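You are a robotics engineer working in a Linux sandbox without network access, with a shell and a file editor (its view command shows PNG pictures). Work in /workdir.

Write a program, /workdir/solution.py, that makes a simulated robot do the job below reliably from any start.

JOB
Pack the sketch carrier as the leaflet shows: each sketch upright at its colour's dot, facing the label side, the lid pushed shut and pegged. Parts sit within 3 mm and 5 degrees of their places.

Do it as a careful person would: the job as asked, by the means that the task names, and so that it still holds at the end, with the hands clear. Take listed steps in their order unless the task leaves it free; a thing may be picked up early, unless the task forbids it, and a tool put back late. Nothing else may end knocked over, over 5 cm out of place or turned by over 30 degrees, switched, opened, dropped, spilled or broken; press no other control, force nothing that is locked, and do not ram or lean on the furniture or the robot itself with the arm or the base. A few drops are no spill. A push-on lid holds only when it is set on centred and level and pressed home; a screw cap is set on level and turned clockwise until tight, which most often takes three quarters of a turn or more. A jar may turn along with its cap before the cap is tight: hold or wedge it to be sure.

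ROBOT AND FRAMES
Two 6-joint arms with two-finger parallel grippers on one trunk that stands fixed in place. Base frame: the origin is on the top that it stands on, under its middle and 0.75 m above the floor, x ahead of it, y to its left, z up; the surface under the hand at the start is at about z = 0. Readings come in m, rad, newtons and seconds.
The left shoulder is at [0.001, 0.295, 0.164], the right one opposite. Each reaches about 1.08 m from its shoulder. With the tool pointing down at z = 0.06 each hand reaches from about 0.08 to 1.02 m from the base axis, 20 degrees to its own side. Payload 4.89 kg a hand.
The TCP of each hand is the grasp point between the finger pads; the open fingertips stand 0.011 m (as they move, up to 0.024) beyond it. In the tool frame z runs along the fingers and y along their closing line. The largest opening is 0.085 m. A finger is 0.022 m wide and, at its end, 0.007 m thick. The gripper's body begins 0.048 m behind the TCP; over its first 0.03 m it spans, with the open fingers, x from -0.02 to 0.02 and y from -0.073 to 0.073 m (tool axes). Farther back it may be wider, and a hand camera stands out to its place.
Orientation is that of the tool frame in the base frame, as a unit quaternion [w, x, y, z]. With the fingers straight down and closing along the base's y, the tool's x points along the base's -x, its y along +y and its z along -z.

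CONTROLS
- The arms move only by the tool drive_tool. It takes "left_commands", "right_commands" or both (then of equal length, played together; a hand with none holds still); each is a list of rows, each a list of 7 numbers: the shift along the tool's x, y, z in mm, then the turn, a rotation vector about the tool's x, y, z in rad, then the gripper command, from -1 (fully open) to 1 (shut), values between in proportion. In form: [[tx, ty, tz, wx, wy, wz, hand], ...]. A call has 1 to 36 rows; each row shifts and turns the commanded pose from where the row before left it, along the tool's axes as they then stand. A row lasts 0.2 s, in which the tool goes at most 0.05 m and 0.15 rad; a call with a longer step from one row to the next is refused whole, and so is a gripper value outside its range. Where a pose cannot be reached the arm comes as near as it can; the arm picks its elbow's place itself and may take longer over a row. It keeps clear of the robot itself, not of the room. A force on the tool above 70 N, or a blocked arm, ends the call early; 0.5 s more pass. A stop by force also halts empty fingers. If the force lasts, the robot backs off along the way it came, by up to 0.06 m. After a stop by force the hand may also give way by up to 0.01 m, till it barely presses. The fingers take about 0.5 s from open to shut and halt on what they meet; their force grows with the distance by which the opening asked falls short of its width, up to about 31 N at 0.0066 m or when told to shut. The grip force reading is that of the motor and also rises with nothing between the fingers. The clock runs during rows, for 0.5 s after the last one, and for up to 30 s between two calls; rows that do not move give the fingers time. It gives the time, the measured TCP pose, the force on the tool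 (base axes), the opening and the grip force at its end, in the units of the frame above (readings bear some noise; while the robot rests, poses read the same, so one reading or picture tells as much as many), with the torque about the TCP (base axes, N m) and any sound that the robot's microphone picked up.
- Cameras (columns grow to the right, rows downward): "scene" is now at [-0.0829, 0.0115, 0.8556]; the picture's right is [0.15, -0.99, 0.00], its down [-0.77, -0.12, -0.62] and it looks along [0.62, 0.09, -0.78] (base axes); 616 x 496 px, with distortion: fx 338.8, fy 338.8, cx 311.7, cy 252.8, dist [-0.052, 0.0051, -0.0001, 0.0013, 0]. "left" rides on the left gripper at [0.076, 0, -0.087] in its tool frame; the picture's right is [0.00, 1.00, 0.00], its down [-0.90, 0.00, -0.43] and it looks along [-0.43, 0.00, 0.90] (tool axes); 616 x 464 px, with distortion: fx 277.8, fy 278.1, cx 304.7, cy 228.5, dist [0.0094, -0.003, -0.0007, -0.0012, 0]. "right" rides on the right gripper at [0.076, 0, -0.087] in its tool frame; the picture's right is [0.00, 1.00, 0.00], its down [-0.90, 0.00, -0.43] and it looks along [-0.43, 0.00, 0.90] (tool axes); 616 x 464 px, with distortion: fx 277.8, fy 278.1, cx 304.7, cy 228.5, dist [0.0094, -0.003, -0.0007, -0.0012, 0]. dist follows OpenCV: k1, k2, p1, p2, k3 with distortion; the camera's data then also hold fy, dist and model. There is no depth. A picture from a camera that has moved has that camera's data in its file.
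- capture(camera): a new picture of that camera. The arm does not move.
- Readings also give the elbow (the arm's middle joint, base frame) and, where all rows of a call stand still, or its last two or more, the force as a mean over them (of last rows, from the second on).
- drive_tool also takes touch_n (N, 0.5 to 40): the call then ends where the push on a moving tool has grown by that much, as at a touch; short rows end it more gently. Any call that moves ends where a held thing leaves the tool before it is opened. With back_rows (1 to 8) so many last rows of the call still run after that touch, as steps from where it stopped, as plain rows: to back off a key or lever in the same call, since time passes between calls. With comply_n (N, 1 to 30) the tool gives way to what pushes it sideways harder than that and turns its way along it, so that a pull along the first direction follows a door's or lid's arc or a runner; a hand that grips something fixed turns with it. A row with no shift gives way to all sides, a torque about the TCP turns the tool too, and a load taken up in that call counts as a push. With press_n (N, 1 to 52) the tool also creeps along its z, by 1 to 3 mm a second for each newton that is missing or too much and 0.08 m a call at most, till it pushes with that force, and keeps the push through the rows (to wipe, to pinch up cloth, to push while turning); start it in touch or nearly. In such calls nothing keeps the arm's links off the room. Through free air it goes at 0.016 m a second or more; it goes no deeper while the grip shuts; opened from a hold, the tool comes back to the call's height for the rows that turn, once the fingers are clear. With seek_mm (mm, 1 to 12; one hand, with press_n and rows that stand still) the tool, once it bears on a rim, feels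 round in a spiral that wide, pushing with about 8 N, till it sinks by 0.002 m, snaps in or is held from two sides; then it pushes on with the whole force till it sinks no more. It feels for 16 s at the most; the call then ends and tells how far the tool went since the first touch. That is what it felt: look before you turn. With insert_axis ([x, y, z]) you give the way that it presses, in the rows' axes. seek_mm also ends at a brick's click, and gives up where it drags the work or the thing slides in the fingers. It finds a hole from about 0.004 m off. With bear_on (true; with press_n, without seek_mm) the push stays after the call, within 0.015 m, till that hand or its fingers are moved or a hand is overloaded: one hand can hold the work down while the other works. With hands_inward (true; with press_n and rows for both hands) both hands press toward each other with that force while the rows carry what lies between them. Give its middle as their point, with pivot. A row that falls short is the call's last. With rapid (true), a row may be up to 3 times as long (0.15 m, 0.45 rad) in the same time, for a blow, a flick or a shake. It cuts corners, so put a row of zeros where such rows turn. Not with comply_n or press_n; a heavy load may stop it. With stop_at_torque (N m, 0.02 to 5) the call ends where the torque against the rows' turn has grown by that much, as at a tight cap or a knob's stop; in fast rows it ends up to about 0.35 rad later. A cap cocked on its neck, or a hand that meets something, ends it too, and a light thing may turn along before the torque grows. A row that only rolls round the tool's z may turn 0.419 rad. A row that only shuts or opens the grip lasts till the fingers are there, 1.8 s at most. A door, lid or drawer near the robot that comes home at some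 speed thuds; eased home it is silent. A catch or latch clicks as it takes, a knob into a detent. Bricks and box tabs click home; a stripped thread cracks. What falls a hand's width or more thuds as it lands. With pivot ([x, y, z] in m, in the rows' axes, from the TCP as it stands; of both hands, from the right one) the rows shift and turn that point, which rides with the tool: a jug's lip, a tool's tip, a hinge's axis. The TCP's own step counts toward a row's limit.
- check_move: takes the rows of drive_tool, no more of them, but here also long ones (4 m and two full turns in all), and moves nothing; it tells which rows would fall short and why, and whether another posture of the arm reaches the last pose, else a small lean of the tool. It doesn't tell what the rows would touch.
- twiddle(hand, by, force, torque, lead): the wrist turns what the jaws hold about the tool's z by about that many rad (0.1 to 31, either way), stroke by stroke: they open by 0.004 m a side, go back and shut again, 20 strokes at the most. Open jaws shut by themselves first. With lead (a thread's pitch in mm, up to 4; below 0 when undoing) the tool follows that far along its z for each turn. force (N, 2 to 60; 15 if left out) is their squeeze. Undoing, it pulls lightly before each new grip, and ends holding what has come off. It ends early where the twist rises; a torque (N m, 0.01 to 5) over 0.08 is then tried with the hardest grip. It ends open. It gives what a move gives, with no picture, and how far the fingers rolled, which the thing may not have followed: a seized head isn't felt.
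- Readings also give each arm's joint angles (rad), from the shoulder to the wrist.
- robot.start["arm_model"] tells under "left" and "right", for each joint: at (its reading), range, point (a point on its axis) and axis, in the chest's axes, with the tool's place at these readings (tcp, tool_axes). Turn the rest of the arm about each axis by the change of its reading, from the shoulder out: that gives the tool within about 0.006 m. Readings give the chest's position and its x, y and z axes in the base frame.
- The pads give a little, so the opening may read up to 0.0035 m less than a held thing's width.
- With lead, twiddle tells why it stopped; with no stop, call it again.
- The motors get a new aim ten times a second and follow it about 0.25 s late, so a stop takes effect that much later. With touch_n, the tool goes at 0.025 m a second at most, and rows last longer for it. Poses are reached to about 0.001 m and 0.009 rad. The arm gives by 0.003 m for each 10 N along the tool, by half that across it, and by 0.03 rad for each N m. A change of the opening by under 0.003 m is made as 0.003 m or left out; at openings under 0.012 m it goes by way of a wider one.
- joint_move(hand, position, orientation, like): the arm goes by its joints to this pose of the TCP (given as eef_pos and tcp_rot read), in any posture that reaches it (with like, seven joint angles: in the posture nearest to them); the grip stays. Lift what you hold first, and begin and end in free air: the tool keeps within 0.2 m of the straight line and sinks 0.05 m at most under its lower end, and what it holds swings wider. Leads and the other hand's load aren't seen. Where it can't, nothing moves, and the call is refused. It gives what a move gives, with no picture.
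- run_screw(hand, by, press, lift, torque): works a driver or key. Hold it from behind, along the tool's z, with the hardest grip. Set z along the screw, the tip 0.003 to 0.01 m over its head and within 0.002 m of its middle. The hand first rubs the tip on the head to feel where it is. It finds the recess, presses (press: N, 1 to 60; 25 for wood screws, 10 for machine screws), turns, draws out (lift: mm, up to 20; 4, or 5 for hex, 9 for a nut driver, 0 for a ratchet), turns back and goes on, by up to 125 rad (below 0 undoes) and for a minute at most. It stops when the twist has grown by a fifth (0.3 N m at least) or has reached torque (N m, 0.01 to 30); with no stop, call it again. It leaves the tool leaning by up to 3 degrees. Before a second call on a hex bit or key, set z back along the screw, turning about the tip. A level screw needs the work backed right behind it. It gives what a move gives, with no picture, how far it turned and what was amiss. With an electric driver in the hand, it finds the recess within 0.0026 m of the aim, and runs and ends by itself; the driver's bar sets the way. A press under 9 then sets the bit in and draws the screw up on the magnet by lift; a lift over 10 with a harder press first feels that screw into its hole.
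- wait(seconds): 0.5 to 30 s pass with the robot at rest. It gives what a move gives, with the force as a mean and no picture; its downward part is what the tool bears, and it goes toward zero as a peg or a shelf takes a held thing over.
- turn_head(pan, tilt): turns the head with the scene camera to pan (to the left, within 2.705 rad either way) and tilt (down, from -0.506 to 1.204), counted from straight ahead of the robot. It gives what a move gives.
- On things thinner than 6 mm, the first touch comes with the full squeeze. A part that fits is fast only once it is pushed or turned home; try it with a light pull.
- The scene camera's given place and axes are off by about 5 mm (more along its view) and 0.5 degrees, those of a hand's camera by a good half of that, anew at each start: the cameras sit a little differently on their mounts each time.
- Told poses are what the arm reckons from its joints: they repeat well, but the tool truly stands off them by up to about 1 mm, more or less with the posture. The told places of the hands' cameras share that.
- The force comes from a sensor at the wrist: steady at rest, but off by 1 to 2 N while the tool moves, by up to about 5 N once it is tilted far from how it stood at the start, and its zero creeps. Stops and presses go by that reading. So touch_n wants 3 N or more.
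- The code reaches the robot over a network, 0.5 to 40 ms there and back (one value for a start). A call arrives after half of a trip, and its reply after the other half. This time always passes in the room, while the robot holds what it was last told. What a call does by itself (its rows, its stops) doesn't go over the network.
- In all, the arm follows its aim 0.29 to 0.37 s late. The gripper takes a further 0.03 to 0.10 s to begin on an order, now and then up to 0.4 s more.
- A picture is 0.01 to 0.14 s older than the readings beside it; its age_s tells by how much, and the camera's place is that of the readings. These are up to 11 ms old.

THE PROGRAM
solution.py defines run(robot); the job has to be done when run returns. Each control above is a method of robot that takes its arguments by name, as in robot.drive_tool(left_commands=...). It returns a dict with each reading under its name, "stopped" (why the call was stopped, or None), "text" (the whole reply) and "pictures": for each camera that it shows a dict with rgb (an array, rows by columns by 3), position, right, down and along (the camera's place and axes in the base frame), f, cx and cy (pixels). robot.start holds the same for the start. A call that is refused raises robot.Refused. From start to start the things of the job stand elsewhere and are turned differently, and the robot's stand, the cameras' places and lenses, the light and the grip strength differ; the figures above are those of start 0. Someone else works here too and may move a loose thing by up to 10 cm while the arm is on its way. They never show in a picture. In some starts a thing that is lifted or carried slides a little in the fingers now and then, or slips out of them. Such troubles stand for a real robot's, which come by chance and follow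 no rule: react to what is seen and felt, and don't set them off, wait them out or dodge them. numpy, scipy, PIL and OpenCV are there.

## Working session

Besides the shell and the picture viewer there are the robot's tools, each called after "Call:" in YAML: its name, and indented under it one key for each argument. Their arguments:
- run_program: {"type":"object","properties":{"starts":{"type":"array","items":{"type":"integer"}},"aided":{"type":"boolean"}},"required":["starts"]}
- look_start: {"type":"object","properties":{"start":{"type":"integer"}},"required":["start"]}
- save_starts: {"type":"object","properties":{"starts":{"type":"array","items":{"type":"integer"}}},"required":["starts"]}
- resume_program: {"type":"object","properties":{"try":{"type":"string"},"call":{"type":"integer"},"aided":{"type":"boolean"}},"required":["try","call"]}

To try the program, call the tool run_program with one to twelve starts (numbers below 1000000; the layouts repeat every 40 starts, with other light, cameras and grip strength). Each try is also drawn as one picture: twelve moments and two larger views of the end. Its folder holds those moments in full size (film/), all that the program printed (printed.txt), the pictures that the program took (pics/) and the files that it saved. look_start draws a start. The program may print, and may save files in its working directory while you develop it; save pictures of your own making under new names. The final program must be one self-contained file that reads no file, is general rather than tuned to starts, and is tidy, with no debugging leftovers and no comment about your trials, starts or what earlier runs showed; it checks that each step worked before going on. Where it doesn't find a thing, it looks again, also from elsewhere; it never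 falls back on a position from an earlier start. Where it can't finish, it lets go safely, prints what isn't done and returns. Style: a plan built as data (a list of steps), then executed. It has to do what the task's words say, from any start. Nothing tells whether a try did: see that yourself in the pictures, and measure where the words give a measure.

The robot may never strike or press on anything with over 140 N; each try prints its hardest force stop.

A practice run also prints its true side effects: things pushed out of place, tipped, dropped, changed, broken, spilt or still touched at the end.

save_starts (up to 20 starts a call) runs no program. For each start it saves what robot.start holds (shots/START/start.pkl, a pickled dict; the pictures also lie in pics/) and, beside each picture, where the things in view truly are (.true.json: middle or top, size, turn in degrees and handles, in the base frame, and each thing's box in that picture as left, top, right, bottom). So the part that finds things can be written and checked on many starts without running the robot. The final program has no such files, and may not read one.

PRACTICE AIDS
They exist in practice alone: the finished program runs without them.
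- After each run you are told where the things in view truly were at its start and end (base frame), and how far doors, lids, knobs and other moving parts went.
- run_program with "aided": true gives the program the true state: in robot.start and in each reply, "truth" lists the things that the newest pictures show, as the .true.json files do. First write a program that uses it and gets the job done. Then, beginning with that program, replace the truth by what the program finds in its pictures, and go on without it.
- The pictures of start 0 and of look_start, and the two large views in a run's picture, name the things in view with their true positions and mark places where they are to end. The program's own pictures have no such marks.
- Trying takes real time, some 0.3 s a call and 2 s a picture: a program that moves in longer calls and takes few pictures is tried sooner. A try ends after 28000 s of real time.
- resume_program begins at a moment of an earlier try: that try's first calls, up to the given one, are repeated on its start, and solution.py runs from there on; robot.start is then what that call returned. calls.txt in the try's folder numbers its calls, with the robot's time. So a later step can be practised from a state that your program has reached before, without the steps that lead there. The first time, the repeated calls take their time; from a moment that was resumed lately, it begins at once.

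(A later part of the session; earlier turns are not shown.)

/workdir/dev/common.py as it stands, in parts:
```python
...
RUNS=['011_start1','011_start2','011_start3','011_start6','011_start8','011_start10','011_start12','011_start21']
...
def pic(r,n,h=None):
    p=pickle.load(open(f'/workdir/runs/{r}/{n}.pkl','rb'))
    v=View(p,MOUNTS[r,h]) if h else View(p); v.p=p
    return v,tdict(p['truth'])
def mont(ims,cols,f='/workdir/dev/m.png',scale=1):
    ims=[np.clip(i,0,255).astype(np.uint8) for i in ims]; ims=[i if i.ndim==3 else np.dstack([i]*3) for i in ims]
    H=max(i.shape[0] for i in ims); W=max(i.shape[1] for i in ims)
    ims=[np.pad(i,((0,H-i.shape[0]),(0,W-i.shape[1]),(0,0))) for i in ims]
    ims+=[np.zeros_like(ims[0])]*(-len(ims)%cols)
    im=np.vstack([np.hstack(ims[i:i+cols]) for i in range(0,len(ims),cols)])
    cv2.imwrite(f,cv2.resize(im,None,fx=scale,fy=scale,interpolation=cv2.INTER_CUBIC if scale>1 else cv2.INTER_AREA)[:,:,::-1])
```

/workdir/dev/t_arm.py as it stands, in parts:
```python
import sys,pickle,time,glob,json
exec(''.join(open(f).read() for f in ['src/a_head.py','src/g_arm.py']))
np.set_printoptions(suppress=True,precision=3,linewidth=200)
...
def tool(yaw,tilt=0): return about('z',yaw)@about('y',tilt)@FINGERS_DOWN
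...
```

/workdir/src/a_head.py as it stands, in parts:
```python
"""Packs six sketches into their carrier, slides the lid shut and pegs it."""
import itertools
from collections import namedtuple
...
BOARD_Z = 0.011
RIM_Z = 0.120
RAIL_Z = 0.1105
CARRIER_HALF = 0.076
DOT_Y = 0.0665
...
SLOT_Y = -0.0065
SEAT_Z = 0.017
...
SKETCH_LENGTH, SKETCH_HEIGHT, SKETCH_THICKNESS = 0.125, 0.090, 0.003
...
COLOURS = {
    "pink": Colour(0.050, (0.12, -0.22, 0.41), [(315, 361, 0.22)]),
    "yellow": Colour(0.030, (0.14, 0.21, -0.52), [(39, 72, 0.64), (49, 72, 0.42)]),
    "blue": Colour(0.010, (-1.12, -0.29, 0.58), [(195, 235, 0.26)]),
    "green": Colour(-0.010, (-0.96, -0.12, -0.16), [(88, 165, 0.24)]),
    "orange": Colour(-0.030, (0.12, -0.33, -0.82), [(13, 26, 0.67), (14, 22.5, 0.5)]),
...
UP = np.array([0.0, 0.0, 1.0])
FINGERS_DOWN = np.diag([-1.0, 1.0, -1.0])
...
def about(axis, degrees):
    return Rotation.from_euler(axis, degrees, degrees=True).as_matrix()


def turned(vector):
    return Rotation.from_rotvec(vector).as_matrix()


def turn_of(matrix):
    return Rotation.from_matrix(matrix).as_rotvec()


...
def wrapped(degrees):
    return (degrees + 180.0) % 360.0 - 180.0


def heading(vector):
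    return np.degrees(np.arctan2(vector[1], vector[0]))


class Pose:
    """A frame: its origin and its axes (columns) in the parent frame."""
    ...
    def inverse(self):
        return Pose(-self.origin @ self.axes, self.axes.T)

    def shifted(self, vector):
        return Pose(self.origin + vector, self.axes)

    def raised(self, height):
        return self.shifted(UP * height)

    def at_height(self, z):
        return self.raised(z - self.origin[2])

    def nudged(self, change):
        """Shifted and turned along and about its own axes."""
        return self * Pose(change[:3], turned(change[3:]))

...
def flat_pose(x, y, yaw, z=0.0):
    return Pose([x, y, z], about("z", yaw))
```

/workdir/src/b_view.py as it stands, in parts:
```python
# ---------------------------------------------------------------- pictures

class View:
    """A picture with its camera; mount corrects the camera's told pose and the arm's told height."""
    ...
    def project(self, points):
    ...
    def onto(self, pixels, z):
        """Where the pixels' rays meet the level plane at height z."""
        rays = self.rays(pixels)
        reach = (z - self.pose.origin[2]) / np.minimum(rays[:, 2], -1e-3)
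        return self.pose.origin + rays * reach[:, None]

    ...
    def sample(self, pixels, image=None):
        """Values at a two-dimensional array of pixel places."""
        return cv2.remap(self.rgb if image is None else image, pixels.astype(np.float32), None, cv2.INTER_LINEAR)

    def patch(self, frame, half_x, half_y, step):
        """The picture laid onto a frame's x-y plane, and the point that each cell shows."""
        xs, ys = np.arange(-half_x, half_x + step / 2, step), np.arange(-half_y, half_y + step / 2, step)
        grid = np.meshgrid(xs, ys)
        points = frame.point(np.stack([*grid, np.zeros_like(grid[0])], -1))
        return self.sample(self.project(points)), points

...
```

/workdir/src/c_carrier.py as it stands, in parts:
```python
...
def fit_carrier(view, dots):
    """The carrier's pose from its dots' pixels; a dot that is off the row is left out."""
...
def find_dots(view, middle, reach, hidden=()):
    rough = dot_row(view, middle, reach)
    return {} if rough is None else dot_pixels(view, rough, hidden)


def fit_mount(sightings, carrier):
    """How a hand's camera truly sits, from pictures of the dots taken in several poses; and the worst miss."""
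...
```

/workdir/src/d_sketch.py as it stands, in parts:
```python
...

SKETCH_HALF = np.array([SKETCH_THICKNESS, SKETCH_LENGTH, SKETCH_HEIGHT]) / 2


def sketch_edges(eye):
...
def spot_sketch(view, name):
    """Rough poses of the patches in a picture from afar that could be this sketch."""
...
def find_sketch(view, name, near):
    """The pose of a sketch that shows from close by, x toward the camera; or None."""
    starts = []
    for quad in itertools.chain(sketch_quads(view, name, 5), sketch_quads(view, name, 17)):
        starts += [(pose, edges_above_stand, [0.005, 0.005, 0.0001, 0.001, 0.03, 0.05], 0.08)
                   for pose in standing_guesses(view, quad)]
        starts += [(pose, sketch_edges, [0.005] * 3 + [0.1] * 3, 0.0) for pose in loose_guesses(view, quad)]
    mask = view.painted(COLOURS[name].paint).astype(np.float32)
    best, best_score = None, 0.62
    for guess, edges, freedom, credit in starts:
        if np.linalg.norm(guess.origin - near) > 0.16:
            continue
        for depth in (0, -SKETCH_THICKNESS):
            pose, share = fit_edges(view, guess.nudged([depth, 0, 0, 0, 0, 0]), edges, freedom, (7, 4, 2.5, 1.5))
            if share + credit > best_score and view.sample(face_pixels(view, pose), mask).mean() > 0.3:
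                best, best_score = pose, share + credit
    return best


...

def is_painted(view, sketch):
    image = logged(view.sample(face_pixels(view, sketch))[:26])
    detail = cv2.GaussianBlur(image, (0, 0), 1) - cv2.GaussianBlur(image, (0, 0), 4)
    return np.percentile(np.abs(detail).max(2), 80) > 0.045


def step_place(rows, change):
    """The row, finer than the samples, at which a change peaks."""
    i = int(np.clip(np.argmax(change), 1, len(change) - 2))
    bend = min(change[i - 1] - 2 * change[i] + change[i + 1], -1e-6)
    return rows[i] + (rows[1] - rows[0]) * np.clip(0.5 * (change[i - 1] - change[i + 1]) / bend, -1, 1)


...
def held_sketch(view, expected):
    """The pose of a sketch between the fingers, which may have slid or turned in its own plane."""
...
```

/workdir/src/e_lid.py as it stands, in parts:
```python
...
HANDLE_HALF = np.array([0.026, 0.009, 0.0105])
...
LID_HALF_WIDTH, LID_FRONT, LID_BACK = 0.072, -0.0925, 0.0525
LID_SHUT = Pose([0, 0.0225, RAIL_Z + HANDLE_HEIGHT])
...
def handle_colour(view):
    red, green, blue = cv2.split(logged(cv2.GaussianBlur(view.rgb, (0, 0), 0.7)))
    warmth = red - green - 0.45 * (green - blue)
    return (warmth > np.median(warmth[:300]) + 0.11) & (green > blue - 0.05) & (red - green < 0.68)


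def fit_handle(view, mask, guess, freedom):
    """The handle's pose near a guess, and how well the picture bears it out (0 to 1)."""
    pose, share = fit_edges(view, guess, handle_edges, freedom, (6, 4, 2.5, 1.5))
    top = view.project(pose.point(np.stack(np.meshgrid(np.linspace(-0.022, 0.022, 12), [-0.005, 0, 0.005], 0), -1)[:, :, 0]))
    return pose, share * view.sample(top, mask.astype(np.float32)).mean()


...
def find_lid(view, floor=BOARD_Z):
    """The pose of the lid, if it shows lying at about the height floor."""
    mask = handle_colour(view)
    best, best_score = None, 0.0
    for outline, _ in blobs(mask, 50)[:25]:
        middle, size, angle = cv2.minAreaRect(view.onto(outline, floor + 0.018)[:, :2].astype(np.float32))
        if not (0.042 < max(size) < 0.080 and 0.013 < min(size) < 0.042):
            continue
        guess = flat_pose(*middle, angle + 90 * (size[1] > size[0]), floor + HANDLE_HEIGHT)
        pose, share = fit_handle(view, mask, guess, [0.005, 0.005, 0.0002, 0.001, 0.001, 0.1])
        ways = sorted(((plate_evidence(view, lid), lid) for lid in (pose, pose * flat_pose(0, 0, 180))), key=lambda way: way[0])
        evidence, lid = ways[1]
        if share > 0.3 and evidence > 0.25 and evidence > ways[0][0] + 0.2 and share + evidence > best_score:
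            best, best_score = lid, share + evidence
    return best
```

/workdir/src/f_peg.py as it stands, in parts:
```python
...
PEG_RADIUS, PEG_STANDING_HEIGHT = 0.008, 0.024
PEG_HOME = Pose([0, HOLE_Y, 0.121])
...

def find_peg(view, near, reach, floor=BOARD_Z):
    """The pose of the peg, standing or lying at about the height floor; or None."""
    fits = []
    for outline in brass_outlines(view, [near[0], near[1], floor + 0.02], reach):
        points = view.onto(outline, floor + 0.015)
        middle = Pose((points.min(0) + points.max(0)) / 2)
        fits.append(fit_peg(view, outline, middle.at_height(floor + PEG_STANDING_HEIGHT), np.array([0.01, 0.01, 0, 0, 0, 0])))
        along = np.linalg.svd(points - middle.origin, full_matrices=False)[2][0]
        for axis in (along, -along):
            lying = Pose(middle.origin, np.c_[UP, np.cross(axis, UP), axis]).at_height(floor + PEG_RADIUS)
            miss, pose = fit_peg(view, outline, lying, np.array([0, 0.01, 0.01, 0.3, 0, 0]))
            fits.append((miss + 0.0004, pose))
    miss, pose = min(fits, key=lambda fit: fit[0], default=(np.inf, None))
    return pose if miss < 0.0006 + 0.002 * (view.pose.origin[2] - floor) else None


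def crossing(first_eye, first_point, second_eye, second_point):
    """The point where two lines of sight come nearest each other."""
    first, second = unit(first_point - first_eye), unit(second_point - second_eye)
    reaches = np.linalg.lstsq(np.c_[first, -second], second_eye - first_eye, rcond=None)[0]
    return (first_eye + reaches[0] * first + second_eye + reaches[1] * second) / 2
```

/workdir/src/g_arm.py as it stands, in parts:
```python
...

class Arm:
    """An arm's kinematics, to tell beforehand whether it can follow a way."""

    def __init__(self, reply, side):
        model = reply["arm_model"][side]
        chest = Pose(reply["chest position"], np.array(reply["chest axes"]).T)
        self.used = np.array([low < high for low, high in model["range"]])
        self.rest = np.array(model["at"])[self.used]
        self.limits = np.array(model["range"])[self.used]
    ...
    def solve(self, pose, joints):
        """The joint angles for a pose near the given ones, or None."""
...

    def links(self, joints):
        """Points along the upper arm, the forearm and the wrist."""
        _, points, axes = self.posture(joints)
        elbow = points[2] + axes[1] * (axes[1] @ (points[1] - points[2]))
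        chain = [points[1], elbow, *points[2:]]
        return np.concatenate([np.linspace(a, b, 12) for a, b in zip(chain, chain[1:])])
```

```bash
cd /workdir; python3 - <<'E'
s=open('src/g_arm.py').read()
i=s.index('    def links')
s=s[:i]+'''    def route(self, start, joints, goals, step):
        """The poses, row by row, from start through the goals, each turn taken the way round that the wrist allows."""
        path = []
        for goal in goals:
            for leg in ways(path[-1] if path else start, goal, step):
                end = joints
                for pose in leg:
                    end = None if end is None else self.solve(pose, end)
                if end is not None:
                    break
            else:
                return None
            path, joints = path + leg, end
        return path
'''
s=s.replace('''class Arm:''','''class Trouble(Exception):
    """A step has gone wrong; another go at it may put that right."""


class Dropped(Trouble):
    """What a hand held has left it."""


def pointing(yaw, tilt=0.0):
    """Fingers down with the camera looking toward yaw, and the wrist leaning that way by tilt."""
    return about("z", yaw) @ about("y", tilt) @ FINGERS_DOWN


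def ways(start, goal, step):
    """The rows' poses for a straight move: turning the short way round, then the long way."""
    turn = turn_of(start.axes.T @ goal.axes)
    angle, shift = np.linalg.norm(turn), goal.origin - start.origin
    for share in [1] if angle < 0.3 else [1, 1 - 2 * np.pi / angle]:
        count = max(1, int(np.ceil(max(np.linalg.norm(shift) / step, abs(share) * angle / min(0.13, 6 * step)))))
        yield [Pose(start.origin + shift * part, start.axes @ turned(turn * share * part)) for part in np.arange(1, count + 1) / count]


class Arm:''')
open('src/g_arm.py','w').write(s)
E
cat > src/h_hand.py <<'E'


class Hand:
    """Moves one hand and reads its sensors."""

    TRAVEL_Z = 0.24

    def __init__(self, robot, side):
        self.robot, self.side, self.reply = robot, side, robot.start
        self.arm = Arm(robot.start, side)
        self.rest = Pose([0.36, 0.34 if side == "left" else -0.34, 0.38], pointing(-90))
        self.mount = np.zeros(7)
        self.aim = self.pose
        self.camera = self.pose.inverse() * View(robot.start["pictures"][side]).told
        self.opening = 0.085
        self.picked_at = None

    def read(self, name):
        return np.array(self.reply[f"{self.side}_{name}"])

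    @property
    def pose(self):
        return Pose(self.read("eef_pos"), Rotation.from_quat(np.roll(self.read("tcp_rot"), -1)).as_matrix()).raised(self.mount[6])

    @property
    def gap(self):
        return float(self.read("finger_gap"))

    def remount(self, mount):
        self.aim, self.mount = self.aim.raised(mount[6] - self.mount[6]), mount

    def route(self, goals, step=0.045):
        return self.arm.route(self.aim, self.read("joint angles")[self.arm.used], goals, step)

    def move(self, *goals, step=0.045, opening=None, still=0, touch=None):
        """Goes straight through the goals, step by step; tells whether a touch of that many newtons ended it."""
        path = self.route(goals, step)
        if path is None:
            raise Trouble(f"the {self.side} hand cannot reach there")
        self.opening = self.opening if opening is None else opening
        poses = [self.aim, *path]
        poses += poses[-1:] * still
        steps = [a.inverse() * b for a, b in zip(poses, poses[1:])]
        rows = [[*(1000 * row.origin), *turn_of(row.axes), 1 - 2 * self.opening / 0.085] for row in steps]
        guard = {} if touch is None else {"touch_n": touch}
        for first in range(0, len(rows), 36):
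            self.reply = self.robot.drive_tool(**{f"{self.side}_commands": np.array(rows[first:first + 36]).tolist()}, **guard)
            if self.reply["stopped"]:
                return self.stopped(self.reply["stopped"])
        return self.arrived(poses[-1], touch is None and sum(np.linalg.norm(row.origin) for row in steps) > 0.015)

    def stopped(self, reason):
        self.aim = self.pose
        if "left the tool" in reason:
            raise Dropped(f"it slipped out of the {self.side} hand")
        if "as much as was asked" not in reason:
            raise Trouble(reason)
        return True

    def arrived(self, goal, freely):
        """Keeps track of the commanded pose, which the robot doesn't tell, and which free moves reveal."""
        miss = goal.inverse() * self.pose
        if np.linalg.norm(miss.origin) > 0.012 or np.linalg.norm(turn_of(miss.axes)) > 0.1:
            self.aim = self.pose
            raise Trouble(f"the {self.side} hand fell short")
        self.aim = goal.nudged(np.r_[0.5 * miss.origin, 0.3 * turn_of(miss.axes)]) if freely else goal
        return False

    def over(self, goal):
        """The corners of a way to the goal that passes above everything on the board."""
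        height = max(self.aim.origin[2], goal.origin[2], self.TRAVEL_Z)
        corners = [self.aim.at_height(height), goal.at_height(height)]
        if np.linalg.norm((goal.origin - self.aim.origin)[:2]) < 0.02 and np.linalg.norm(turn_of(goal.axes.T @ self.aim.axes)) < 0.2:
            corners = []
        return [*corners, goal]

    def travel(self, goal, **options):
        self.move(*self.over(goal), **options)

    def park(self):
        if np.linalg.norm(self.aim.origin - self.rest.origin) > 0.01:
            self.travel(self.rest)

    def vantage(self, point, yaw, distance, tilt=0.0):
        """The pose from which the camera has the point in its middle."""
        axes = pointing(yaw, tilt)
        return Pose(point - axes @ self.camera.point([0, 0, distance]), axes)

    def look(self):
        return View(self.robot.capture(camera=self.side)["pictures"][self.side], self.mount)

    def look_from(self, pose, **options):
        self.travel(pose, still=2, **options)
        return self.look()

    def take(self, grasp, approach, width):
        """Goes to the grasp from approach, and shuts the fingers on a thing of that width."""
        self.move(approach)
        if self.move(grasp, step=0.005, touch=6) and np.linalg.norm(self.pose.origin - grasp.origin) > 0.004:
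            self.move(approach, step=0.01)
            raise Trouble("the fingers met something on their way in")
        opening = self.opening
        self.move(opening=0.0, still=4)
        if abs(self.gap - width) > 0.0022:
            self.move(opening=opening, still=3)
            self.move(approach, step=0.01)
            raise Trouble("the fingers missed it")
        self.picked_at = self.aim
        self.move(self.aim.at_height(max(self.TRAVEL_Z, self.aim.origin[2] + 0.13)), step=0.025)

    def check_grip(self):
        if self.gap < 0.0008:
            raise Dropped(f"it slipped out of the {self.side} hand")

    def release(self, opening, rise):
        """Opens only as far as asked, and draws the fingers straight up."""
        self.picked_at = None
        self.move(opening=opening, still=3)
        self.move(self.aim.raised(rise), step=0.01)

    def clear(self):
        """Sets down what the hand holds where it took it from, and goes to rest."""
        if self.picked_at is not None and self.gap > 0.0008:
            self.travel(self.picked_at.raised(0.035))
            self.move(self.picked_at.raised(-0.002), step=0.003, touch=4)
            self.release(self.gap + 0.02, 0.04)
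        self.picked_at = None
        self.park()
E
cat > src/i_job.py <<'E'


# ---------------------------------------------------------------- the job

class Job:
    """The hands, and what is known of the things."""

    def __init__(self, robot):
        self.robot = robot
        self.left, self.right = Hand(robot, "left"), Hand(robot, "right")
        self.carrier = None
        self.overview = None
        self.begun = set()

    def use(self, hand):
        """Gets the other hand out of this one's way."""
        (self.right if hand is self.left else self.left).park()
        return hand

    def hand_for(self, point):
        return self.left if point[1] > self.carrier.origin[1] else self.right

    def overviews(self):
        """Pictures of the whole work place, each from somewhere else."""
        for hand, x, y in [(self.left, 0.52, 0.05), (self.right, 0.62, -0.12), (self.left, 0.62, 0.25), (self.right, 0.46, -0.25)]:
            yield self.use(hand).look_from(Pose([x, y, 0.42], pointing(0)))

    def see_carrier(self, view, hidden=()):
        """Takes the carrier's pose from a picture; tells whether it showed."""
        dots = find_dots(view, self.carrier.point([0, DOT_Y, 0]), 0.09, hidden)
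        dots = dots if len(dots) >= 3 else find_dots(view, self.carrier.origin, 0.26, hidden)
        carrier = fit_carrier(view, dots)
        self.carrier = carrier or self.carrier
        return carrier is not None

    def watch_carrier(self, hand, place, hidden=()):
        """Looks at the carrier from a place in its frame, again if it has moved, and from beside if need be."""
        for aside in [0, 0, 0.015, -0.015, 0.03]:
            before = self.carrier
            view = hand.look_from(before * place.shifted([aside, 0, abs(aside)]))
            if self.see_carrier(view, hidden) and np.linalg.norm(self.carrier.origin - before.origin) < 0.008:
                return view
        raise Trouble("the carrier's dots don't show")

    def on_carrier(self, point):
        return np.abs(self.carrier.inverse().point(point)[:2]).max() < CARRIER_HALF + 0.005

    def first_go(self, name):
        first = name not in self.begun
        self.begun.add(name)
        return first


def find_carrier(job):
    for view in job.overviews():
        middle = view.onto(view.centre - [0, 60], RAIL_Z)[0]
        job.carrier = fit_carrier(view, find_dots(view, middle, 0.3))
        if job.carrier is not None:
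            job.overview = view
            return
    raise Trouble("the carrier doesn't show")


def calibrate(job, side):
    """Finds out how a hand's camera sits, from the carrier's dots."""
    hand = job.use(getattr(job, side))
    hand.remount(np.zeros(7))
    job.watch_carrier(hand, Pose([0, 0.04, 0.3], pointing(-90)))
    sightings = []
    for z, yaw, tilt in [(0.3, -90, 0), (0.2, -90, -20), (0.2, -90, 25), (0.2, -90, 0), (0.2, 0, 0)]:
        hand.move(job.carrier * Pose([0, 0.04, z], pointing(yaw, tilt)), still=2)
        view = hand.look()
        dots = find_dots(view, job.carrier.point([0, DOT_Y, 0]), 0.09)
        sightings += [(view, dots)] * (len(dots) >= 3)
    if len(sightings) < 4:
        raise Trouble("too few of the carrier's dots show")
    mount, carrier, miss = fit_mount(sightings, job.carrier)
    if miss > 0.8:
        raise Trouble("the pictures of the carrier don't agree")
    hand.remount(mount)
    job.carrier = carrier
E
cat > src/j_sketches.py <<'E'


# ---------------------------------------------------------------- packing a sketch

SKETCH_GRIP = Pose([0, 0, SKETCH_HEIGHT / 2 + 0.005], pointing(-90))


def slot_of(name):
    """Where a sketch is to end, in the carrier's frame."""
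    return Pose([COLOURS[name].slot, SLOT_Y, SEAT_Z + SKETCH_HEIGHT / 2])


def sketch_spots(job, name):
    """Rough poses where a sketch may be, from ever more pictures."""
    def pictures():
        for hand in (job.left, job.right):
            if hand.aim.origin[2] < 0.3 and not job.on_carrier(hand.aim.origin):
                hand.park()
        yield View(job.robot.capture(camera="scene")["pictures"]["scene"])
        job.left.park()
        job.right.park()
        yield View(job.robot.capture(camera="scene")["pictures"]["scene"])
        yield from job.overviews()

    for view in pictures():
        spots = [(np.linalg.norm(spot.origin - job.carrier.origin), spot) for spot in spot_sketch(view, name)]
        yield from (spot for distance, spot in sorted(spots, key=lambda entry: entry[0]) if distance < 0.55)


def sketch_seen_from(hand, name, near, side):
    """The sketch's pose and how much detail its face has, seen from the robot's side (-1) or the far side (1)."""
    for aside in (0.075, 0.13):
        view = hand.look_from(Pose([near[0] + side * aside, near[1], 0.19], pointing(-90)), opening=0.04)
        sketch = find_sketch(view, name, near)
        if sketch is not None and abs(sketch.inverse().point(view.pose.origin)[0]) > 0.03:
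            return sketch, face_detail(view, sketch)
    return None, 0.0


def locate_sketch(job, name):
    """The hand that is to take the sketch, and the sketch's pose."""
    for spot in itertools.islice(sketch_spots(job, name), 8):
        hand = job.use(job.hand_for(spot.origin))
        sketch, detail = sketch_seen_from(hand, name, spot.origin, -1)
        if sketch is None:
            continue
        painted = detail > PLAIN and detail > sketch_seen_from(hand, name, sketch.origin, 1)[1]
        return hand, sketch if painted else sketch * flat_pose(0, 0, 180)
    raise Trouble("it doesn't show")


def take_sketch(job, name):
    hand, sketch = locate_sketch(job, name)
    if sketch.axes[2, 2] < 0.9:
        raise Trouble("it has fallen over")
    grasp = sketch * SKETCH_GRIP
    if abs(sketch.axes[2, 0]) < 0.07:
        pinch = grasp.point([0, 0, 0.015])
        grasp = Pose(pinch, about("z", sketch.yaw) @ about("x", np.degrees(np.arcsin(sketch.axes[2, 1])))) * Pose(0.015 * UP, SKETCH_GRIP.axes)
    hand.travel(grasp.nudged([0, 0, -0.06, 0, 0, 0]), opening=0.04)
    hand.take(grasp, grasp.nudged([0, 0, -0.025, 0, 0, 0]), SKETCH_THICKNESS)
    return hand


def lower_into_slot(hand, seat):
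    """Takes the held sketch past the high wall, then the rail, then the ribs; tells whether it got down.

    seat is the hand's pose with the sketch home.
    """
    def bottom_at(z, toward_rail=0.0):
        return seat.shifted(seat.axes[:, 0] * toward_rail).raised(z - SEAT_Z)

    hand.move(bottom_at(RIM_Z + 0.012, 0.003), step=0.015)
    if hand.move(bottom_at(RAIL_Z + 0.005, 0.003), step=0.003, touch=4):
        return False
    hand.move(bottom_at(RAIL_Z + 0.005), step=0.002, still=1)
    if hand.move(bottom_at(0.096), step=0.002, touch=4):
        return False
    if not hand.move(bottom_at(SEAT_Z + 0.008), step=0.005, touch=7):
        hand.move(bottom_at(SEAT_Z - 0.004), step=0.002, touch=4)
    return hand.pose.origin[2] < seat.origin[2] + 0.014


def insert_sketch(job, hand, name):
    held = SKETCH_GRIP.inverse()
    hover = slot_of(name).shifted([0, -0.010, 0.128])
    for across, along in [(0, 0), (0, 0.001), (0, -0.001), (0.001, 0), (-0.001, 0), (0, 0.002), (0, -0.002)]:
        view = job.watch_carrier(hand, hover * held.inverse())
        hand.check_grip()
        held = hand.pose.inverse() * held_sketch(view, hand.pose * held)[0]
        if lower_into_slot(hand, job.carrier * slot_of(name).shifted([across, along, 0]) * held.inverse()):
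            return hand.release(0.007, 0.04)
        hand.move(hand.aim.at_height(Hand.TRAVEL_Z), step=0.015)
    raise Trouble("it doesn't go into its slot")


def sketch_is_packed(job, hand, name):
    view = job.watch_carrier(hand, Pose([COLOURS[name].slot, 0, 0.21], pointing(-90)))
    return edge_shows(view, job.carrier * slot_of(name), name)


def pack_sketch(job, name):
    if not job.first_go(name) and sketch_is_packed(job, job.use(job.left), name):
        return
    hand = take_sketch(job, name)
    insert_sketch(job, hand, name)
    hand.move(hand.aim.raised(0.02), opening=0.04)
    if not sketch_is_packed(job, hand, name):
        raise Trouble("it isn't in its slot")
E
cat > src/k_lidpeg.py <<'E'


# ---------------------------------------------------------------- shutting the lid

LID_GRIP_HEIGHT = 0.005
BACKSTOP = Pose([0, -0.094, 0.085], pointing(-90, 45))


def lid_grips():
    return [Pose(UP * LID_GRIP_HEIGHT, pointing(yaw)) for yaw in (0, 180)]


def lid_at(front, lift=0.0):
    """The lid in line with its groove and its front edge at that y, in the carrier's frame."""
    return Pose([0, front - LID_FRONT, LID_SHUT.origin[2] + lift])


def lid_spots(job):
    for view in itertools.chain([job.overview], job.overviews()):
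        lid = find_lid(view)
        if lid is not None:
            yield lid


def locate_lid(job, hand):
    """The lid's pose and the grip for it; the hand ends right above that grip."""
    for lid in lid_spots(job):
        job.use(hand)
        for _ in range(4):
            grips = [grip for grip in lid_grips()
                     if hand.route([*hand.over((lid * grip).raised(0.09)), lid * grip, job.carrier * lid_at(DOT_Y, 0.1) * grip])]
            if not grips:
                break
            before, lid = lid, find_lid(hand.look_from((lid * grips[0]).raised(0.09), opening=0.04))
            if lid is None:
                break
            if np.linalg.norm(lid.origin - before.origin) < 0.008 and abs(wrapped(lid.yaw - before.yaw)) < 10:
                return lid, grips[0]
    raise Trouble("it doesn't show")


def brace_carrier(job, hand):
    """Sets open fingers behind the carrier, which would slide away from a push."""
    hand.travel(job.carrier * BACKSTOP.shifted([0, -0.02, 0]), opening=0.085)
    hand.move(job.carrier * BACKSTOP, step=0.003, touch=4)


def unbrace_carrier(job, hand):
    hand.move(job.carrier * BACKSTOP.shifted([0, -0.03, 0.01]), step=0.015)
    hand.park()


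def enter_groove(job, hand, grip):
    """Feels for the rail with the lid's front edge and slides it a little way in; gives the height found, or None."""
    def tool_at(front, lift):
        return job.carrier * lid_at(front, lift) * grip

    hand.move(tool_at(DOT_Y, 0.014), step=0.02)
    if not hand.move(tool_at(DOT_Y, -0.006), step=0.0015, touch=3):
        return None
    found = hand.pose.origin[2] - tool_at(DOT_Y, 0).origin[2]
    for lift in found + np.array([0.0, 0.0007, -0.0007, 0.0014]):
        hand.move(tool_at(DOT_Y, lift), step=0.003, still=1)
        if not hand.move(tool_at(0.04, lift), step=0.003, touch=8):
            return lift
    return None


def lid_offset(job, hand):
    """How far the lid in the groove is from shut, or None if it is not in the groove."""
    for yaw in (-90, 0):
        view = job.watch_carrier(hand, Pose([0, 0.02, 0.22], pointing(yaw)))
        lid = find_lid_in_groove(view, job.carrier)
        if lid is not None:
            return job.carrier.inverse().point(lid.origin)[1] - LID_SHUT.origin[1]
    return None


def shut_lid(job):
    hand, helper = job.left, job.right
    lid, grip = locate_lid(job, hand)
    hand.take(lid * grip, (lid * grip).raised(0.025), 2 * HANDLE_HALF[1])
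    hand.travel(job.carrier * lid_at(0.095, 0.035) * grip)
    brace_carrier(job, helper)
    for _ in range(3):
        job.watch_carrier(hand, lid_at(0.095, 0.035) * grip)
        hand.check_grip()
        lift = enter_groove(job, hand, grip)
        if lift is not None:
            break
        hand.move(job.carrier * lid_at(0.095, 0.02) * grip, step=0.005)
    else:
        raise Trouble("it doesn't go into its groove")
    shut = job.carrier * LID_SHUT.raised(lift) * grip
    if not hand.move(shut.shifted(job.carrier.axes[:, 1] * 0.008), step=0.005, touch=14):
        hand.move(shut.shifted(job.carrier.axes[:, 1] * -0.012), step=0.002, touch=12)
    hand.release(0.04, 0.03)
    unbrace_carrier(job, helper)
    offset = lid_offset(job, hand)
    if offset is None or offset > 0.002:
        raise Trouble("it isn't shut")


# ---------------------------------------------------------------- pegging the lid

PEG_DEPTH = 0.0175
GRIPPER_SHAPE = np.array([[x, y, z] for low, high, half_width, z in [
    (-0.011, 0.011, 0.024, 0.022), (-0.016, 0.016, 0.04, -0.01), (-0.02, 0.02, 0.06, -0.035), (-0.02, 0.02, 0.07, -0.05),
    (-0.04, 0.04, 0.07, -0.08), (-0.055, 0.095, 0.03, -0.08), (-0.055, 0.095, 0.04, -0.115), (-0.055, 0.055, 0.05, -0.16)]
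    for x in np.linspace(low, high, 5) for y in np.linspace(-half_width, half_width, 5)])


def clearance(job, tool):
    """How far the gripper would be from the carrier."""
    points = job.carrier.inverse().point(tool.point(GRIPPER_SHAPE))
    return np.c_[np.abs(points[:, :2]) - CARRIER_HALF, points[:, 2] - RIM_Z - 0.004].max(1).min()


def peg_views(job, hand):
    """Pictures of ever more of the space round the carrier."""
    for x, y, yaw, distance in [(0.13, -0.09, 90, 0.33), (0.13, -0.05, -90, 0.33), (0.13, 0.12, -90, 0.36),
                                (-0.1, -0.1, 0, 0.4), (-0.1, 0.15, -45, 0.4), (0.1, -0.25, 90, 0.36)]:
        point = job.carrier.origin + [x, y, BOARD_Z]
        pose = hand.vantage(point, yaw, distance)
        if hand.route(hand.over(pose)):
            yield hand.look_from(pose, opening=0.03), point


def peg_grasps(job, hand, peg):
    """Grasps on a standing peg, the best first."""
    grasps = []
    for tilt, yaw in itertools.product((0, 12, -12, 24), range(-135, 181, 45)):
        grasp = Pose(peg.origin, pointing(job.carrier.yaw + yaw, tilt)).nudged([0, 0, -PEG_DEPTH, 0, 0, 0])
        grasps.append((min(clearance(job, grasp), 0.012) - 0.0002 * abs(tilt) - 0.000005 * abs(wrapped(yaw - 90)), grasp))
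    for _, grasp in sorted(grasps, key=lambda entry: -entry[0]):
        if clearance(job, grasp) > 0.002 and hand.route([*hand.over(grasp.raised(0.1)), grasp]):
            yield grasp


def locate_peg(job, hand):
    """The peg's pose and a grasp on it; the hand ends above that grasp."""
    for view, point in peg_views(job, hand):
        peg = find_peg(view, point, 0.18, BOARD_Z, job.on_carrier)
        for _ in range(4):
            grasp = None if peg is None else next(peg_grasps(job, hand, peg), None)
            if grasp is None:
                break
            before, eye = peg, view.pose.origin
            view = hand.look_from(grasp.raised(0.1), opening=0.03)
            peg = find_peg(view, peg.origin, 0.14, before.origin[2] - PEG_STANDING_HEIGHT, job.on_carrier)
            if peg is not None and np.linalg.norm(peg.origin - before.origin) < 0.012:
                other = hand.look_from(hand.vantage(peg.origin, heading(grasp.axes[:, 0] * -1), 0.24, 25 if grasp.axes[2, 2] < -0.99 else -5))
                again = find_peg(other, peg.origin, 0.03, before.origin[2] - PEG_STANDING_HEIGHT, job.on_carrier)
                if again is not None:
                    place = crossing(view.pose.origin, peg.origin, other.pose.origin, again.origin)
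                    return peg.shifted(place - peg.origin), grasp.shifted(place - before.origin)
    raise Trouble("it doesn't show")


def insert_peg(job, hand, held):
    """Lowers the peg till it goes into the hole."""
    home = PEG_HOME * flat_pose(0, 0, 90 - heading(-held.inverse().axes[:, 0])) * held.inverse()
    job.watch_carrier(hand, home.shifted([0, -0.03, 0.055]))
    ring_of_tries = [radius * np.array([np.cos(angle), np.sin(angle), 0]) for radius, count in [(0, 1), (0.0015, 6), (0.003, 12)]
                     for angle in np.linspace(0, 2 * np.pi, count, endpoint=False)]
    for offset in ring_of_tries:
        hand.check_grip()
        goal = job.carrier * home.shifted(offset)
        hand.move(goal.raised(0.028), step=0.015, still=1)
        hand.move(goal.raised(-0.003), step=0.002, touch=4)
        if hand.pose.origin[2] < goal.origin[2] + 0.0105:
            return hand.release(0.03, 0.03)
        hand.move(goal.raised(0.028), step=0.01)
    raise Trouble("it doesn't go into its hole")


def peg_is_home(job, hand):
    view = job.watch_carrier(hand, Pose([0, 0.035, 0.21], pointing(90)))
    home = (job.carrier * PEG_HOME).origin
    peg = find_peg(view, home, 0.02, home[2] - PEG_STANDING_HEIGHT)
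    return peg is not None and np.linalg.norm(peg.origin - home) < 0.002


def peg_lid(job):
    hand = job.use(job.right)
    if not job.first_go("peg") and peg_is_home(job, hand):
        return
    peg, grasp = locate_peg(job, hand)
    hand.travel(grasp.raised(0.1))
    hand.take(grasp, grasp.raised(0.025), 2 * PEG_RADIUS)
    insert_peg(job, hand, grasp.inverse() * peg)
    if not peg_is_home(job, hand):
        raise Trouble("it isn't in its hole")
E
cat > src/l_plan.py <<'E'


# ---------------------------------------------------------------- the plan

def clear_hands(job):
    for hand in sorted((job.left, job.right), key=lambda hand: hand.picked_at is not None):
        hand.clear()


Step = namedtuple("Step", "what action arguments")
PLAN = [
    Step("find the carrier", find_carrier, ()),
    *(Step(f"calibrate the {side} camera", calibrate, (side,)) for side in ("left", "right")),
    *(Step(f"pack the {name} sketch", pack_sketch, (name,)) for name in COLOURS),
    Step("slide the lid shut", shut_lid, ()),
    Step("peg the lid", peg_lid, ()),
    Step("take the hands away", clear_hands, ()),
]
GOES = 4


def carry_out(job, step):
    """Tries a step till it works; after a go that didn't, the hands are emptied and taken away."""
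    for _ in range(GOES):
        try:
            step.action(job, *step.arguments)
            return True
        except (Trouble, job.robot.Refused) as trouble:
            print(f"{step.what}: {trouble}")
        with contextlib.suppress(Trouble, job.robot.Refused):
            clear_hands(job)
    return False


def run(robot):
    job = Job(robot)
    for number, step in enumerate(PLAN):
        if not carry_out(job, step):
            print("Not done: " + "; ".join(left.what for left in PLAN[number:]))
            return
    print("The carrier is packed, shut and pegged.")
E
python3 - <<'E'
s=open('/workdir/src/a_head.py').read()
s=s.replace("import itertools","import contextlib\nimport itertools")
open('/workdir/src/a_head.py','w').write(s)
s=open('/workdir/src/d_sketch.py').read()
s=s.replace('''def is_painted(view, sketch):
''','''def face_detail(view, sketch):
    """How busy the face is that the camera sees; a sketch's back stays under PLAIN."""
''').replace("    return np.percentile(np.abs(detail).max(2), 80) > 0.045\n",'''    return np.percentile(np.abs(detail).max(2), 80)


def edge_shows(view, sketch, name):
    """Whether the sketch's colour shows along the top edge that it would have in this pose."""
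    edge = np.stack(np.meshgrid(np.linspace(-0.0012, 0.0012, 5), np.linspace(-0.02, 0.05, 24), SKETCH_HALF[2]), -1)[:, :, 0]
    paint = view.painted(COLOURS[name].paint).astype(np.float32)
    return view.sample(view.project(sketch.point(edge)), paint).max(1).mean() > 0.5
''').replace("SKETCH_HEIGHT]) / 2\n","SKETCH_HEIGHT]) / 2\nPLAIN = 0.045\n")
open('/workdir/src/d_sketch.py','w').write(s)
s=open('/workdir/src/f_peg.py').read()
s=s.replace('''def find_peg(view, near, reach, floor=BOARD_Z):''','''def find_peg(view, near, reach, floor, barred=lambda point: False):''')
s=s.replace('''        middle = Pose((points.min(0) + points.max(0)) / 2)
''','''        middle = Pose((points.min(0) + points.max(0)) / 2)
        if barred(view.onto(outline.mean(0), RAIL_Z)[0]):
            continue
''')
open('/workdir/src/f_peg.py','w').write(s)
s=open('/workdir/src/e_lid.py').read()
s+='''

def find_lid_in_groove(view, carrier):
    """The pose of the lid, if it shows anywhere along its groove."""
    mask = handle_colour(view)
    cover, points = view.patch(carrier * LID_SHUT.shifted([0, 0.06, 0]), 0.022, 0.075, 0.001, mask.astype(np.float32))
    bands = np.convolve(cover.mean(1), np.r_[[-0.5] * 4, [1] * 16, [-0.5] * 4] / 16, "same")
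    guess = Pose(points[bands.argmax()].mean(0), carrier.axes)
    lid, share = fit_handle(view, mask, guess, [0.002, 0.005, 0.0003, 0.001, 0.001, 0.01])
    return lid if share > 0.3 else None
'''
open('/workdir/src/e_lid.py','w').write(s)
s=open('/workdir/src/b_view.py').read()
s=s.replace("def patch(self, frame, half_x, half_y, step):","def patch(self, frame, half_x, half_y, step, image=None):").replace("return self.sample(self.project(points)), points","return self.sample(self.project(points), image), points")
open('/workdir/src/b_view.py','w').write(s)
E
cd dev; cat > t_lid3.py <<'E'
from common import *
for r in RUNS:
    v,T=pic(r,'lid_e','left')
    C=fit_carrier(v,find_dots(v,T['carrier']['centre'],0.2))
    p=find_lid_in_groove(v,C)
    print(r,p and C.inverse().point(p.origin)*1000,p and round(fit_handle(v,handle_colour(v),p,[1e-5]*6)[1],2),(np.array(T['lid']['centre'])-T['carrier']['centre'])*1000+[0,20,77],T['lid']['tilt'])
    line=''
    for name in COLOURS:
        try: v,T=pic(r,name+'_e','right' if name in('pink','blue','orange') else 'left')
        except Exception: continue
        C=fit_carrier(v,find_dots(v,T['carrier']['centre'],0.2))
        line+=f" {name} {edge_shows(v,C*Pose([COLOURS[name].slot, SLOT_Y, SEAT_Z + SKETCH_HEIGHT / 2]),name)} {name in T and T[name]['centre'][2]}"
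    print('     ',line)
E
python3 t_lid3.py
```

```text
011_start1 [  0.14 133.66 131.97] 0.9 [  1. 135. 133.] 1
       pink True 0.062 yellow True 0.062 green True 0.062 orange True 0.062 purple True 0.062
011_start2 [  1.33  22.43 131.62] 0.87 [  1.  23. 134.] 0
       pink True 0.062 yellow True 0.062 blue True 0.062 green True 0.062 orange True 0.062 purple False 0.062
011_start3 [  0.4   22.21 131.6 ] 0.79 [  0.  23. 134.] 0
       pink True 0.062 yellow True 0.062 blue True 0.062 green True 0.062 orange True 0.062 purple True 0.062
011_start6 [ -0.09  22.11 134.42] 0.88 [  0.  24. 134.] 0
       pink True 0.062 yellow False 0.062 blue True 0.062 green True 0.062 orange True 0.062 purple True 0.062
011_start8 [  0.44  22.02 134.  ] 0.9 [  0.  24. 134.] 0
       pink True 0.062 yellow True 0.062 blue True 0.062 green True 0.062 orange True 0.062 purple True 0.062
011_start10 [  0.87 142.07 130.79] 0.95 [  1. 143. 132.] 2Traceback (most recent call last):
  File "/workdir/dev/t_lid3.py", line 12, in <module>
    line+=f" {name} {edge_shows(v,C*Pose([COLOURS[name].slot, SLOT_Y, SEAT_Z + SKETCH_HEIGHT / 2]),name)} {name in T and T[name]['centre'][2]}"
                                  ~^~~~~~~~~~~~~~~~~~~~~~~~~~~~~~~~~~~~~~~~~~~~~~~~~~~~~~~~~~~~~~~
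TypeError: unsupported operand type(s) for *: 'NoneType' and 'Pose'
```

```bash
cd /workdir; sed -i 's/\[0.002, 0.005, 0.0003, 0.001, 0.001, 0.01\]/[0.002, 0.005, 0, 0, 0, 0.01]/; s/\[0.005, 0.005, 0.0002, 0.001, 0.001, 0.1\]/[0.005, 0.005, 0, 0, 0, 0.1]/' src/e_lid.py; sed -i 's/\[0.005, 0.005, 0.0001, 0.001, 0.03, 0.05\]/[0.005, 0.005, 0, 0, 0.03, 0.05]/' src/d_sketch.py; cd dev; cat > t_edge.py <<'E'
from common import *
ims=[]
for r in RUNS:
    line=''
    for name in COLOURS:
        try: v,T=pic(r,name+'_e','right' if name in('pink','blue','orange') else 'left')
        except Exception: ims.append(np.zeros((10,10,3))); continue
        C=fit_carrier(v,find_dots(v,T['carrier']['centre'],0.2))
        if C is None: ims.append(np.zeros((10,10,3))); continue
        P=C*Pose([COLOURS[name].slot,0.02,0.107])
        im=v.patch(P,0.02,0.06,0.0005)[0]; ims.append(im.transpose(1,0,2))
        c=np.median(v.patch(P.shifted([0,-0.005,0]),0.0005,0.03,0.0005)[0].reshape(-1,3),0)
        line+=f" {name} {cv2.cvtColor(c[None,None],cv2.COLOR_RGB2HSV)[0,0]}"
    print(line)
mont(ims,6,scale=1.3)
E
python3 t_edge.py
```

```text
 pink [340.66   0.37 211.09] yellow [ 51.78   0.5  232.28] green [113.93   0.26 159.64] orange [ 20.51   0.63 209.28] purple [272.49   0.26 161.16]
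 pink [351.54   0.36 207.46] yellow [ 55.64   0.43 252.03] blue [211.63   0.45 172.99] green [116.95   0.29 182.67] orange [ 21.4    0.66 219.86] purple [279.33   0.25 186.11]
 pink [331.53   0.3  188.39] yellow [ 49.13   0.48 241.35] blue [214.75   0.53 181.24] green [131.4    0.28 178.49] orange [ 19.75   0.54 203.52] purple [269.56   0.29 198.84]
 pink [346.89   0.38 191.75] yellow [ 47.36   0.55 235.82] blue [215.52   0.45 147.94] green [120.08   0.25 161.12] orange [ 19.22   0.63 192.87] purple [277.78   0.29 164.62]
 pink [347.43   0.37 179.38] yellow [ 51.96   0.52 255.  ] blue [214.87   0.48 171.99] green [113.25   0.28 181.61] orange [ 20.3    0.65 197.81] purple [287.98   0.28 183.84]
 pink [344.82   0.38 169.95] blue [214.23   0.58 108.67] orange [ 21.2    0.59 231.68] purple [286.5    0.29 136.06]
 pink [339.39   0.38 193.21] yellow [ 46.33   0.56 210.13] blue [215.     0.55 167.82] green [128.66   0.29 155.44] orange [ 20.64   0.67 205.77] purple [274.69   0.32 141.65]
 pink [331.78   0.35 174.11] yellow [ 50.95   0.51 212.5 ] blue [217.96   0.57 170.79] green [143.19   0.33 164.26] orange [ 19.86   0.61 187.39] purple [261.77   0.37 198.81]
```

View /workdir/dev/m.png

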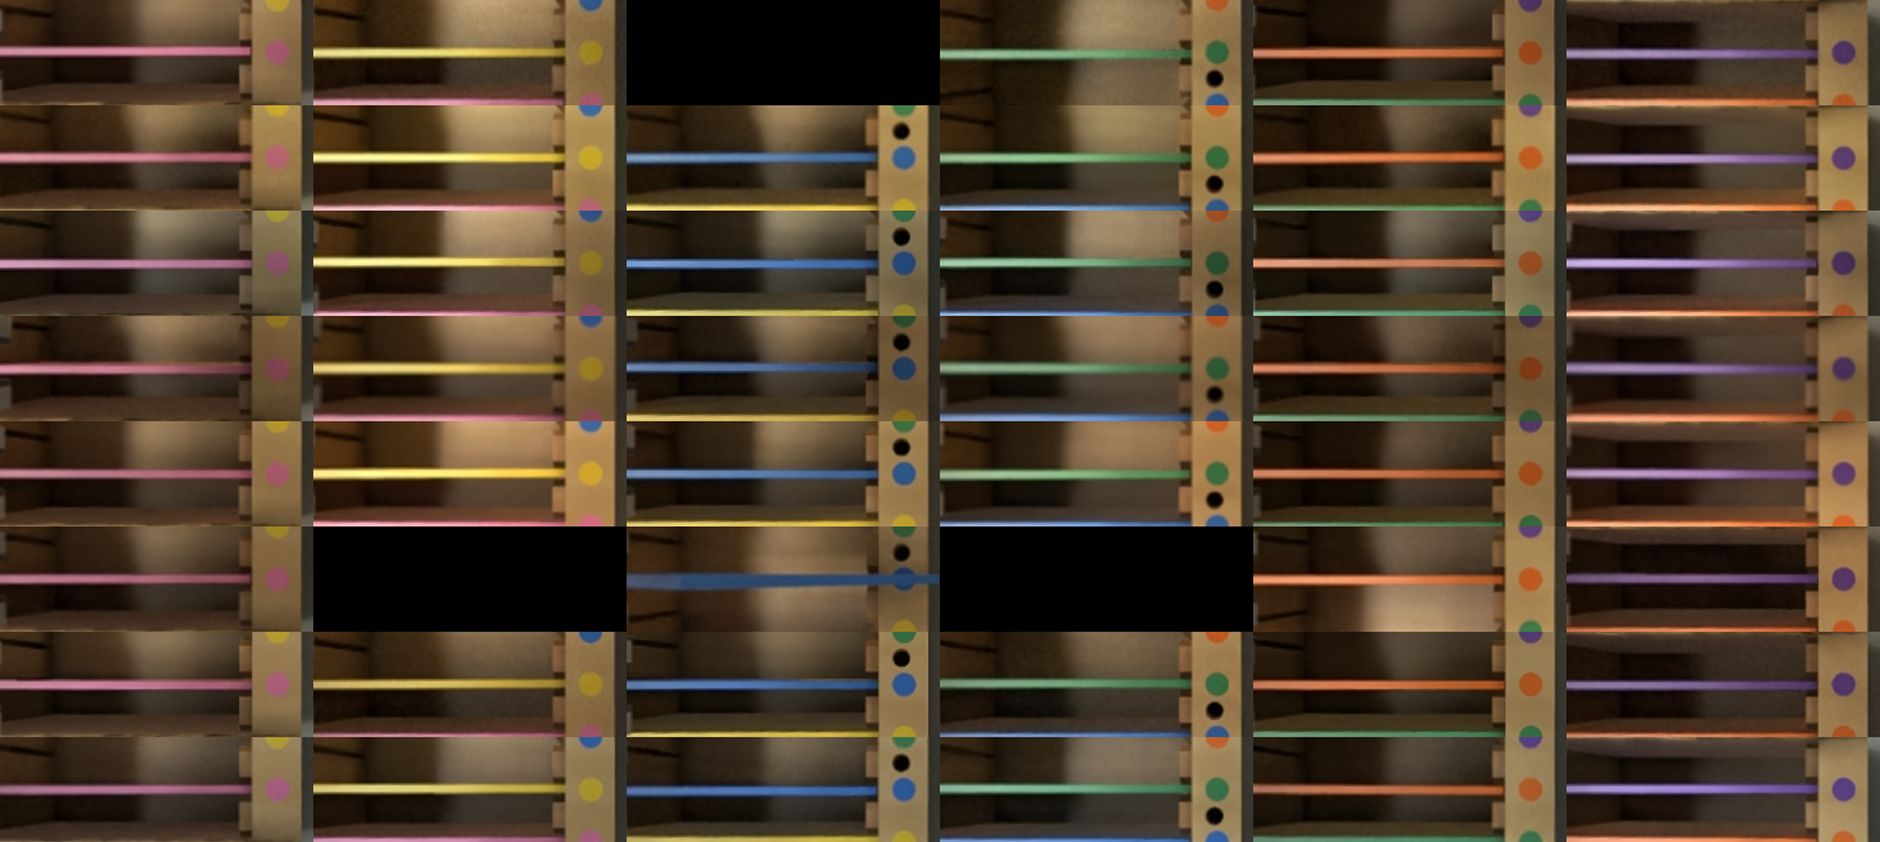

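```bash
cd /workdir; python3 - <<'E'
s=open('/workdir/src/d_sketch.py').read()
i=s.index('def edge_shows'); j=s.index('def step_place')
s=s[:i]+'''def edge_shows(view, sketch):
    """Whether a thin strip shows where a sketch in this pose would have its top edge."""
    image = view.patch(sketch * Pose([0, 0.015, SKETCH_HALF[2]]), 0.006, 0.035, 0.0005)[0]
    contrast = np.minimum(*(np.linalg.norm(image[:, 8:17] - image[:, 8 + aside:17 + aside], axis=2) for aside in (-8, 8)))
    return np.mean(contrast.max(1) > 18) > 0.8


'''+s[j:]
open('/workdir/src/d_sketch.py','w').write(s)
s=open('/workdir/src/j_sketches.py').read()
s=s.replace("edge_shows(view, job.carrier * slot_of(name), name)","edge_shows(view, job.carrier * slot_of(name))")
open('/workdir/src/j_sketches.py','w').write(s)
E
cat > dev/hook.py <<'E'


# ======== dev hook
import pickle, sys, traceback
np.set_printoptions(suppress=True, precision=1, linewidth=250)
_LOG = open("log.txt", "w")
_N = [0]; _T = {}
def _log(*a): print(*a, file=_LOG, flush=True)
def _short(n): return n.replace(' sea sketch','').replace('sketch carrier ','').replace('sketch ','').replace('sliding ','').replace('locking ','')
def _who():
    names = [f.name for f in traceback.extract_stack()[:-2]]
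    return "/".join([n for n in names[names.index("carry_out") + 1:] if n not in ("travel", "look_from", "_move", "<genexpr>")][-3:]) if "carry_out" in names else ""
def _pp(p): return f"{p.origin*1000} y{p.yaw:.1f} t{np.degrees(np.arcsin(p.axes[2,0])):.1f},{np.degrees(np.arcsin(p.axes[2,1])):.1f}" if p is not None else None
_old_move = Hand.move
def _move(self, *goals, **k):
    try:
        return _old_move(self, *goals, **k)
    finally:
        r = self.reply; g = goals[-1] if goals else self.aim
        st = (r["stopped"] or "")
        st = "TOUCH" if "as much as was asked" in st else st[:90]
        _log(f"{r['clock']:6.1f} {self.side[0]} {_who()} {g.origin*1000} e{(self.pose.origin-g.origin)*1000} r{np.degrees(turn_of(self.pose.axes@g.axes.T))} F{self.read('ft_force')} gap{self.gap*1000:.1f} {st} {r.get('heard') or ''}")
Hand.move = _move
class _Spy:
    def __init__(self, robot): self.r = robot; self.start = robot.start; self.Refused = robot.Refused; self.job = None
    def __getattr__(self, n): return getattr(self.r, n)
    def capture(self, camera):
        r = self.r.capture(camera=camera); p = dict(r["pictures"][camera]); _N[0] += 1
        p["rgb"] = np.array(p["rgb"]); p["truth"] = r.get("truth")
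        if camera != "scene":
            h = getattr(self.job, camera); p["mount"] = h.mount; p["tcp"] = (h.pose.origin, h.pose.axes)
        pickle.dump(p, open(f"p{_N[0]:03d}.pkl", "wb"))
        now = {_short(t["name"]): t for t in p["truth"] or []}
        changed = [f"{n} {np.array(t['centre'])*1000} y{t.get('yaw')} t{t.get('tilt')}" for n, t in now.items() if n in list(COLOURS) + ["lid", "peg", "carrier", "leaflet"] and (n not in _T or (_T[n]["centre"], _T[n].get("yaw"), _T[n].get("tilt")) != (t["centre"], t.get("yaw"), t.get("tilt")))]
        _T.update(now)
        _log(f"   PIC {_N[0]} {camera} {_who()} TRUTH", "; ".join(changed))
        return r
def _wrap(name, show):
    old = globals()[name]
    def new(*a, **k):
        r = old(*a, **k); _log("     ", name, show(r, *a)); return r
    globals()[name] = new
_wrap("fit_carrier", lambda r, v, d: f"{len(d)} {_pp(r)}")
_wrap("find_sketch", lambda r, *a: _pp(r))
_wrap("face_detail", lambda r, *a: round(float(r), 3))
_wrap("held_sketch", lambda r, v, e: f"{_pp(r[0])} d{(r[0].origin-e.origin)*1000} {r[1]}")
_wrap("find_lid", lambda r, *a: _pp(r))
_wrap("find_lid_in_groove", lambda r, v, c: r and _pp(c.inverse() * r))
_wrap("find_peg", lambda r, *a: _pp(r))
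_wrap("crossing", lambda r, *a: r * 1000)
_wrap("edge_shows", lambda r, *a: r)
_wrap("spot_sketch", lambda r, v, n: n + " " + " | ".join(_pp(p) for p in r))
_wrap("fit_mount", lambda r, *a: f"{r[0]*1000} {_pp(r[1])} {r[2]:.2f}")
_old_init = Job.__init__
def _init(self, robot): _old_init(self, robot); robot.job = self
Job.__init__ = _init
_old_carry = carry_out
def carry_out(job, step):
    _log("=====", step.what); return _old_carry(job, step)
_old_run = run
def run(robot):
    _old_run(_Spy(robot))
E
cat > dev/build.py <<'E'
import sys,glob
s=''.join(open(f).read() for f in sorted(glob.glob('/workdir/src/[a-z]_*.py')))
for extra in sys.argv[1:]: s+=open(f'/workdir/dev/{extra}.py').read()
compile(s,'solution.py','exec')
open('/workdir/solution.py','w').write(s); print(len(s.splitlines()),'lines')
E
python3 dev/build.py hook; python3 -m pyflakes solution.py 2>&1 | head
```

```text
1371 lines
python3.13: No module named pyflakes
```

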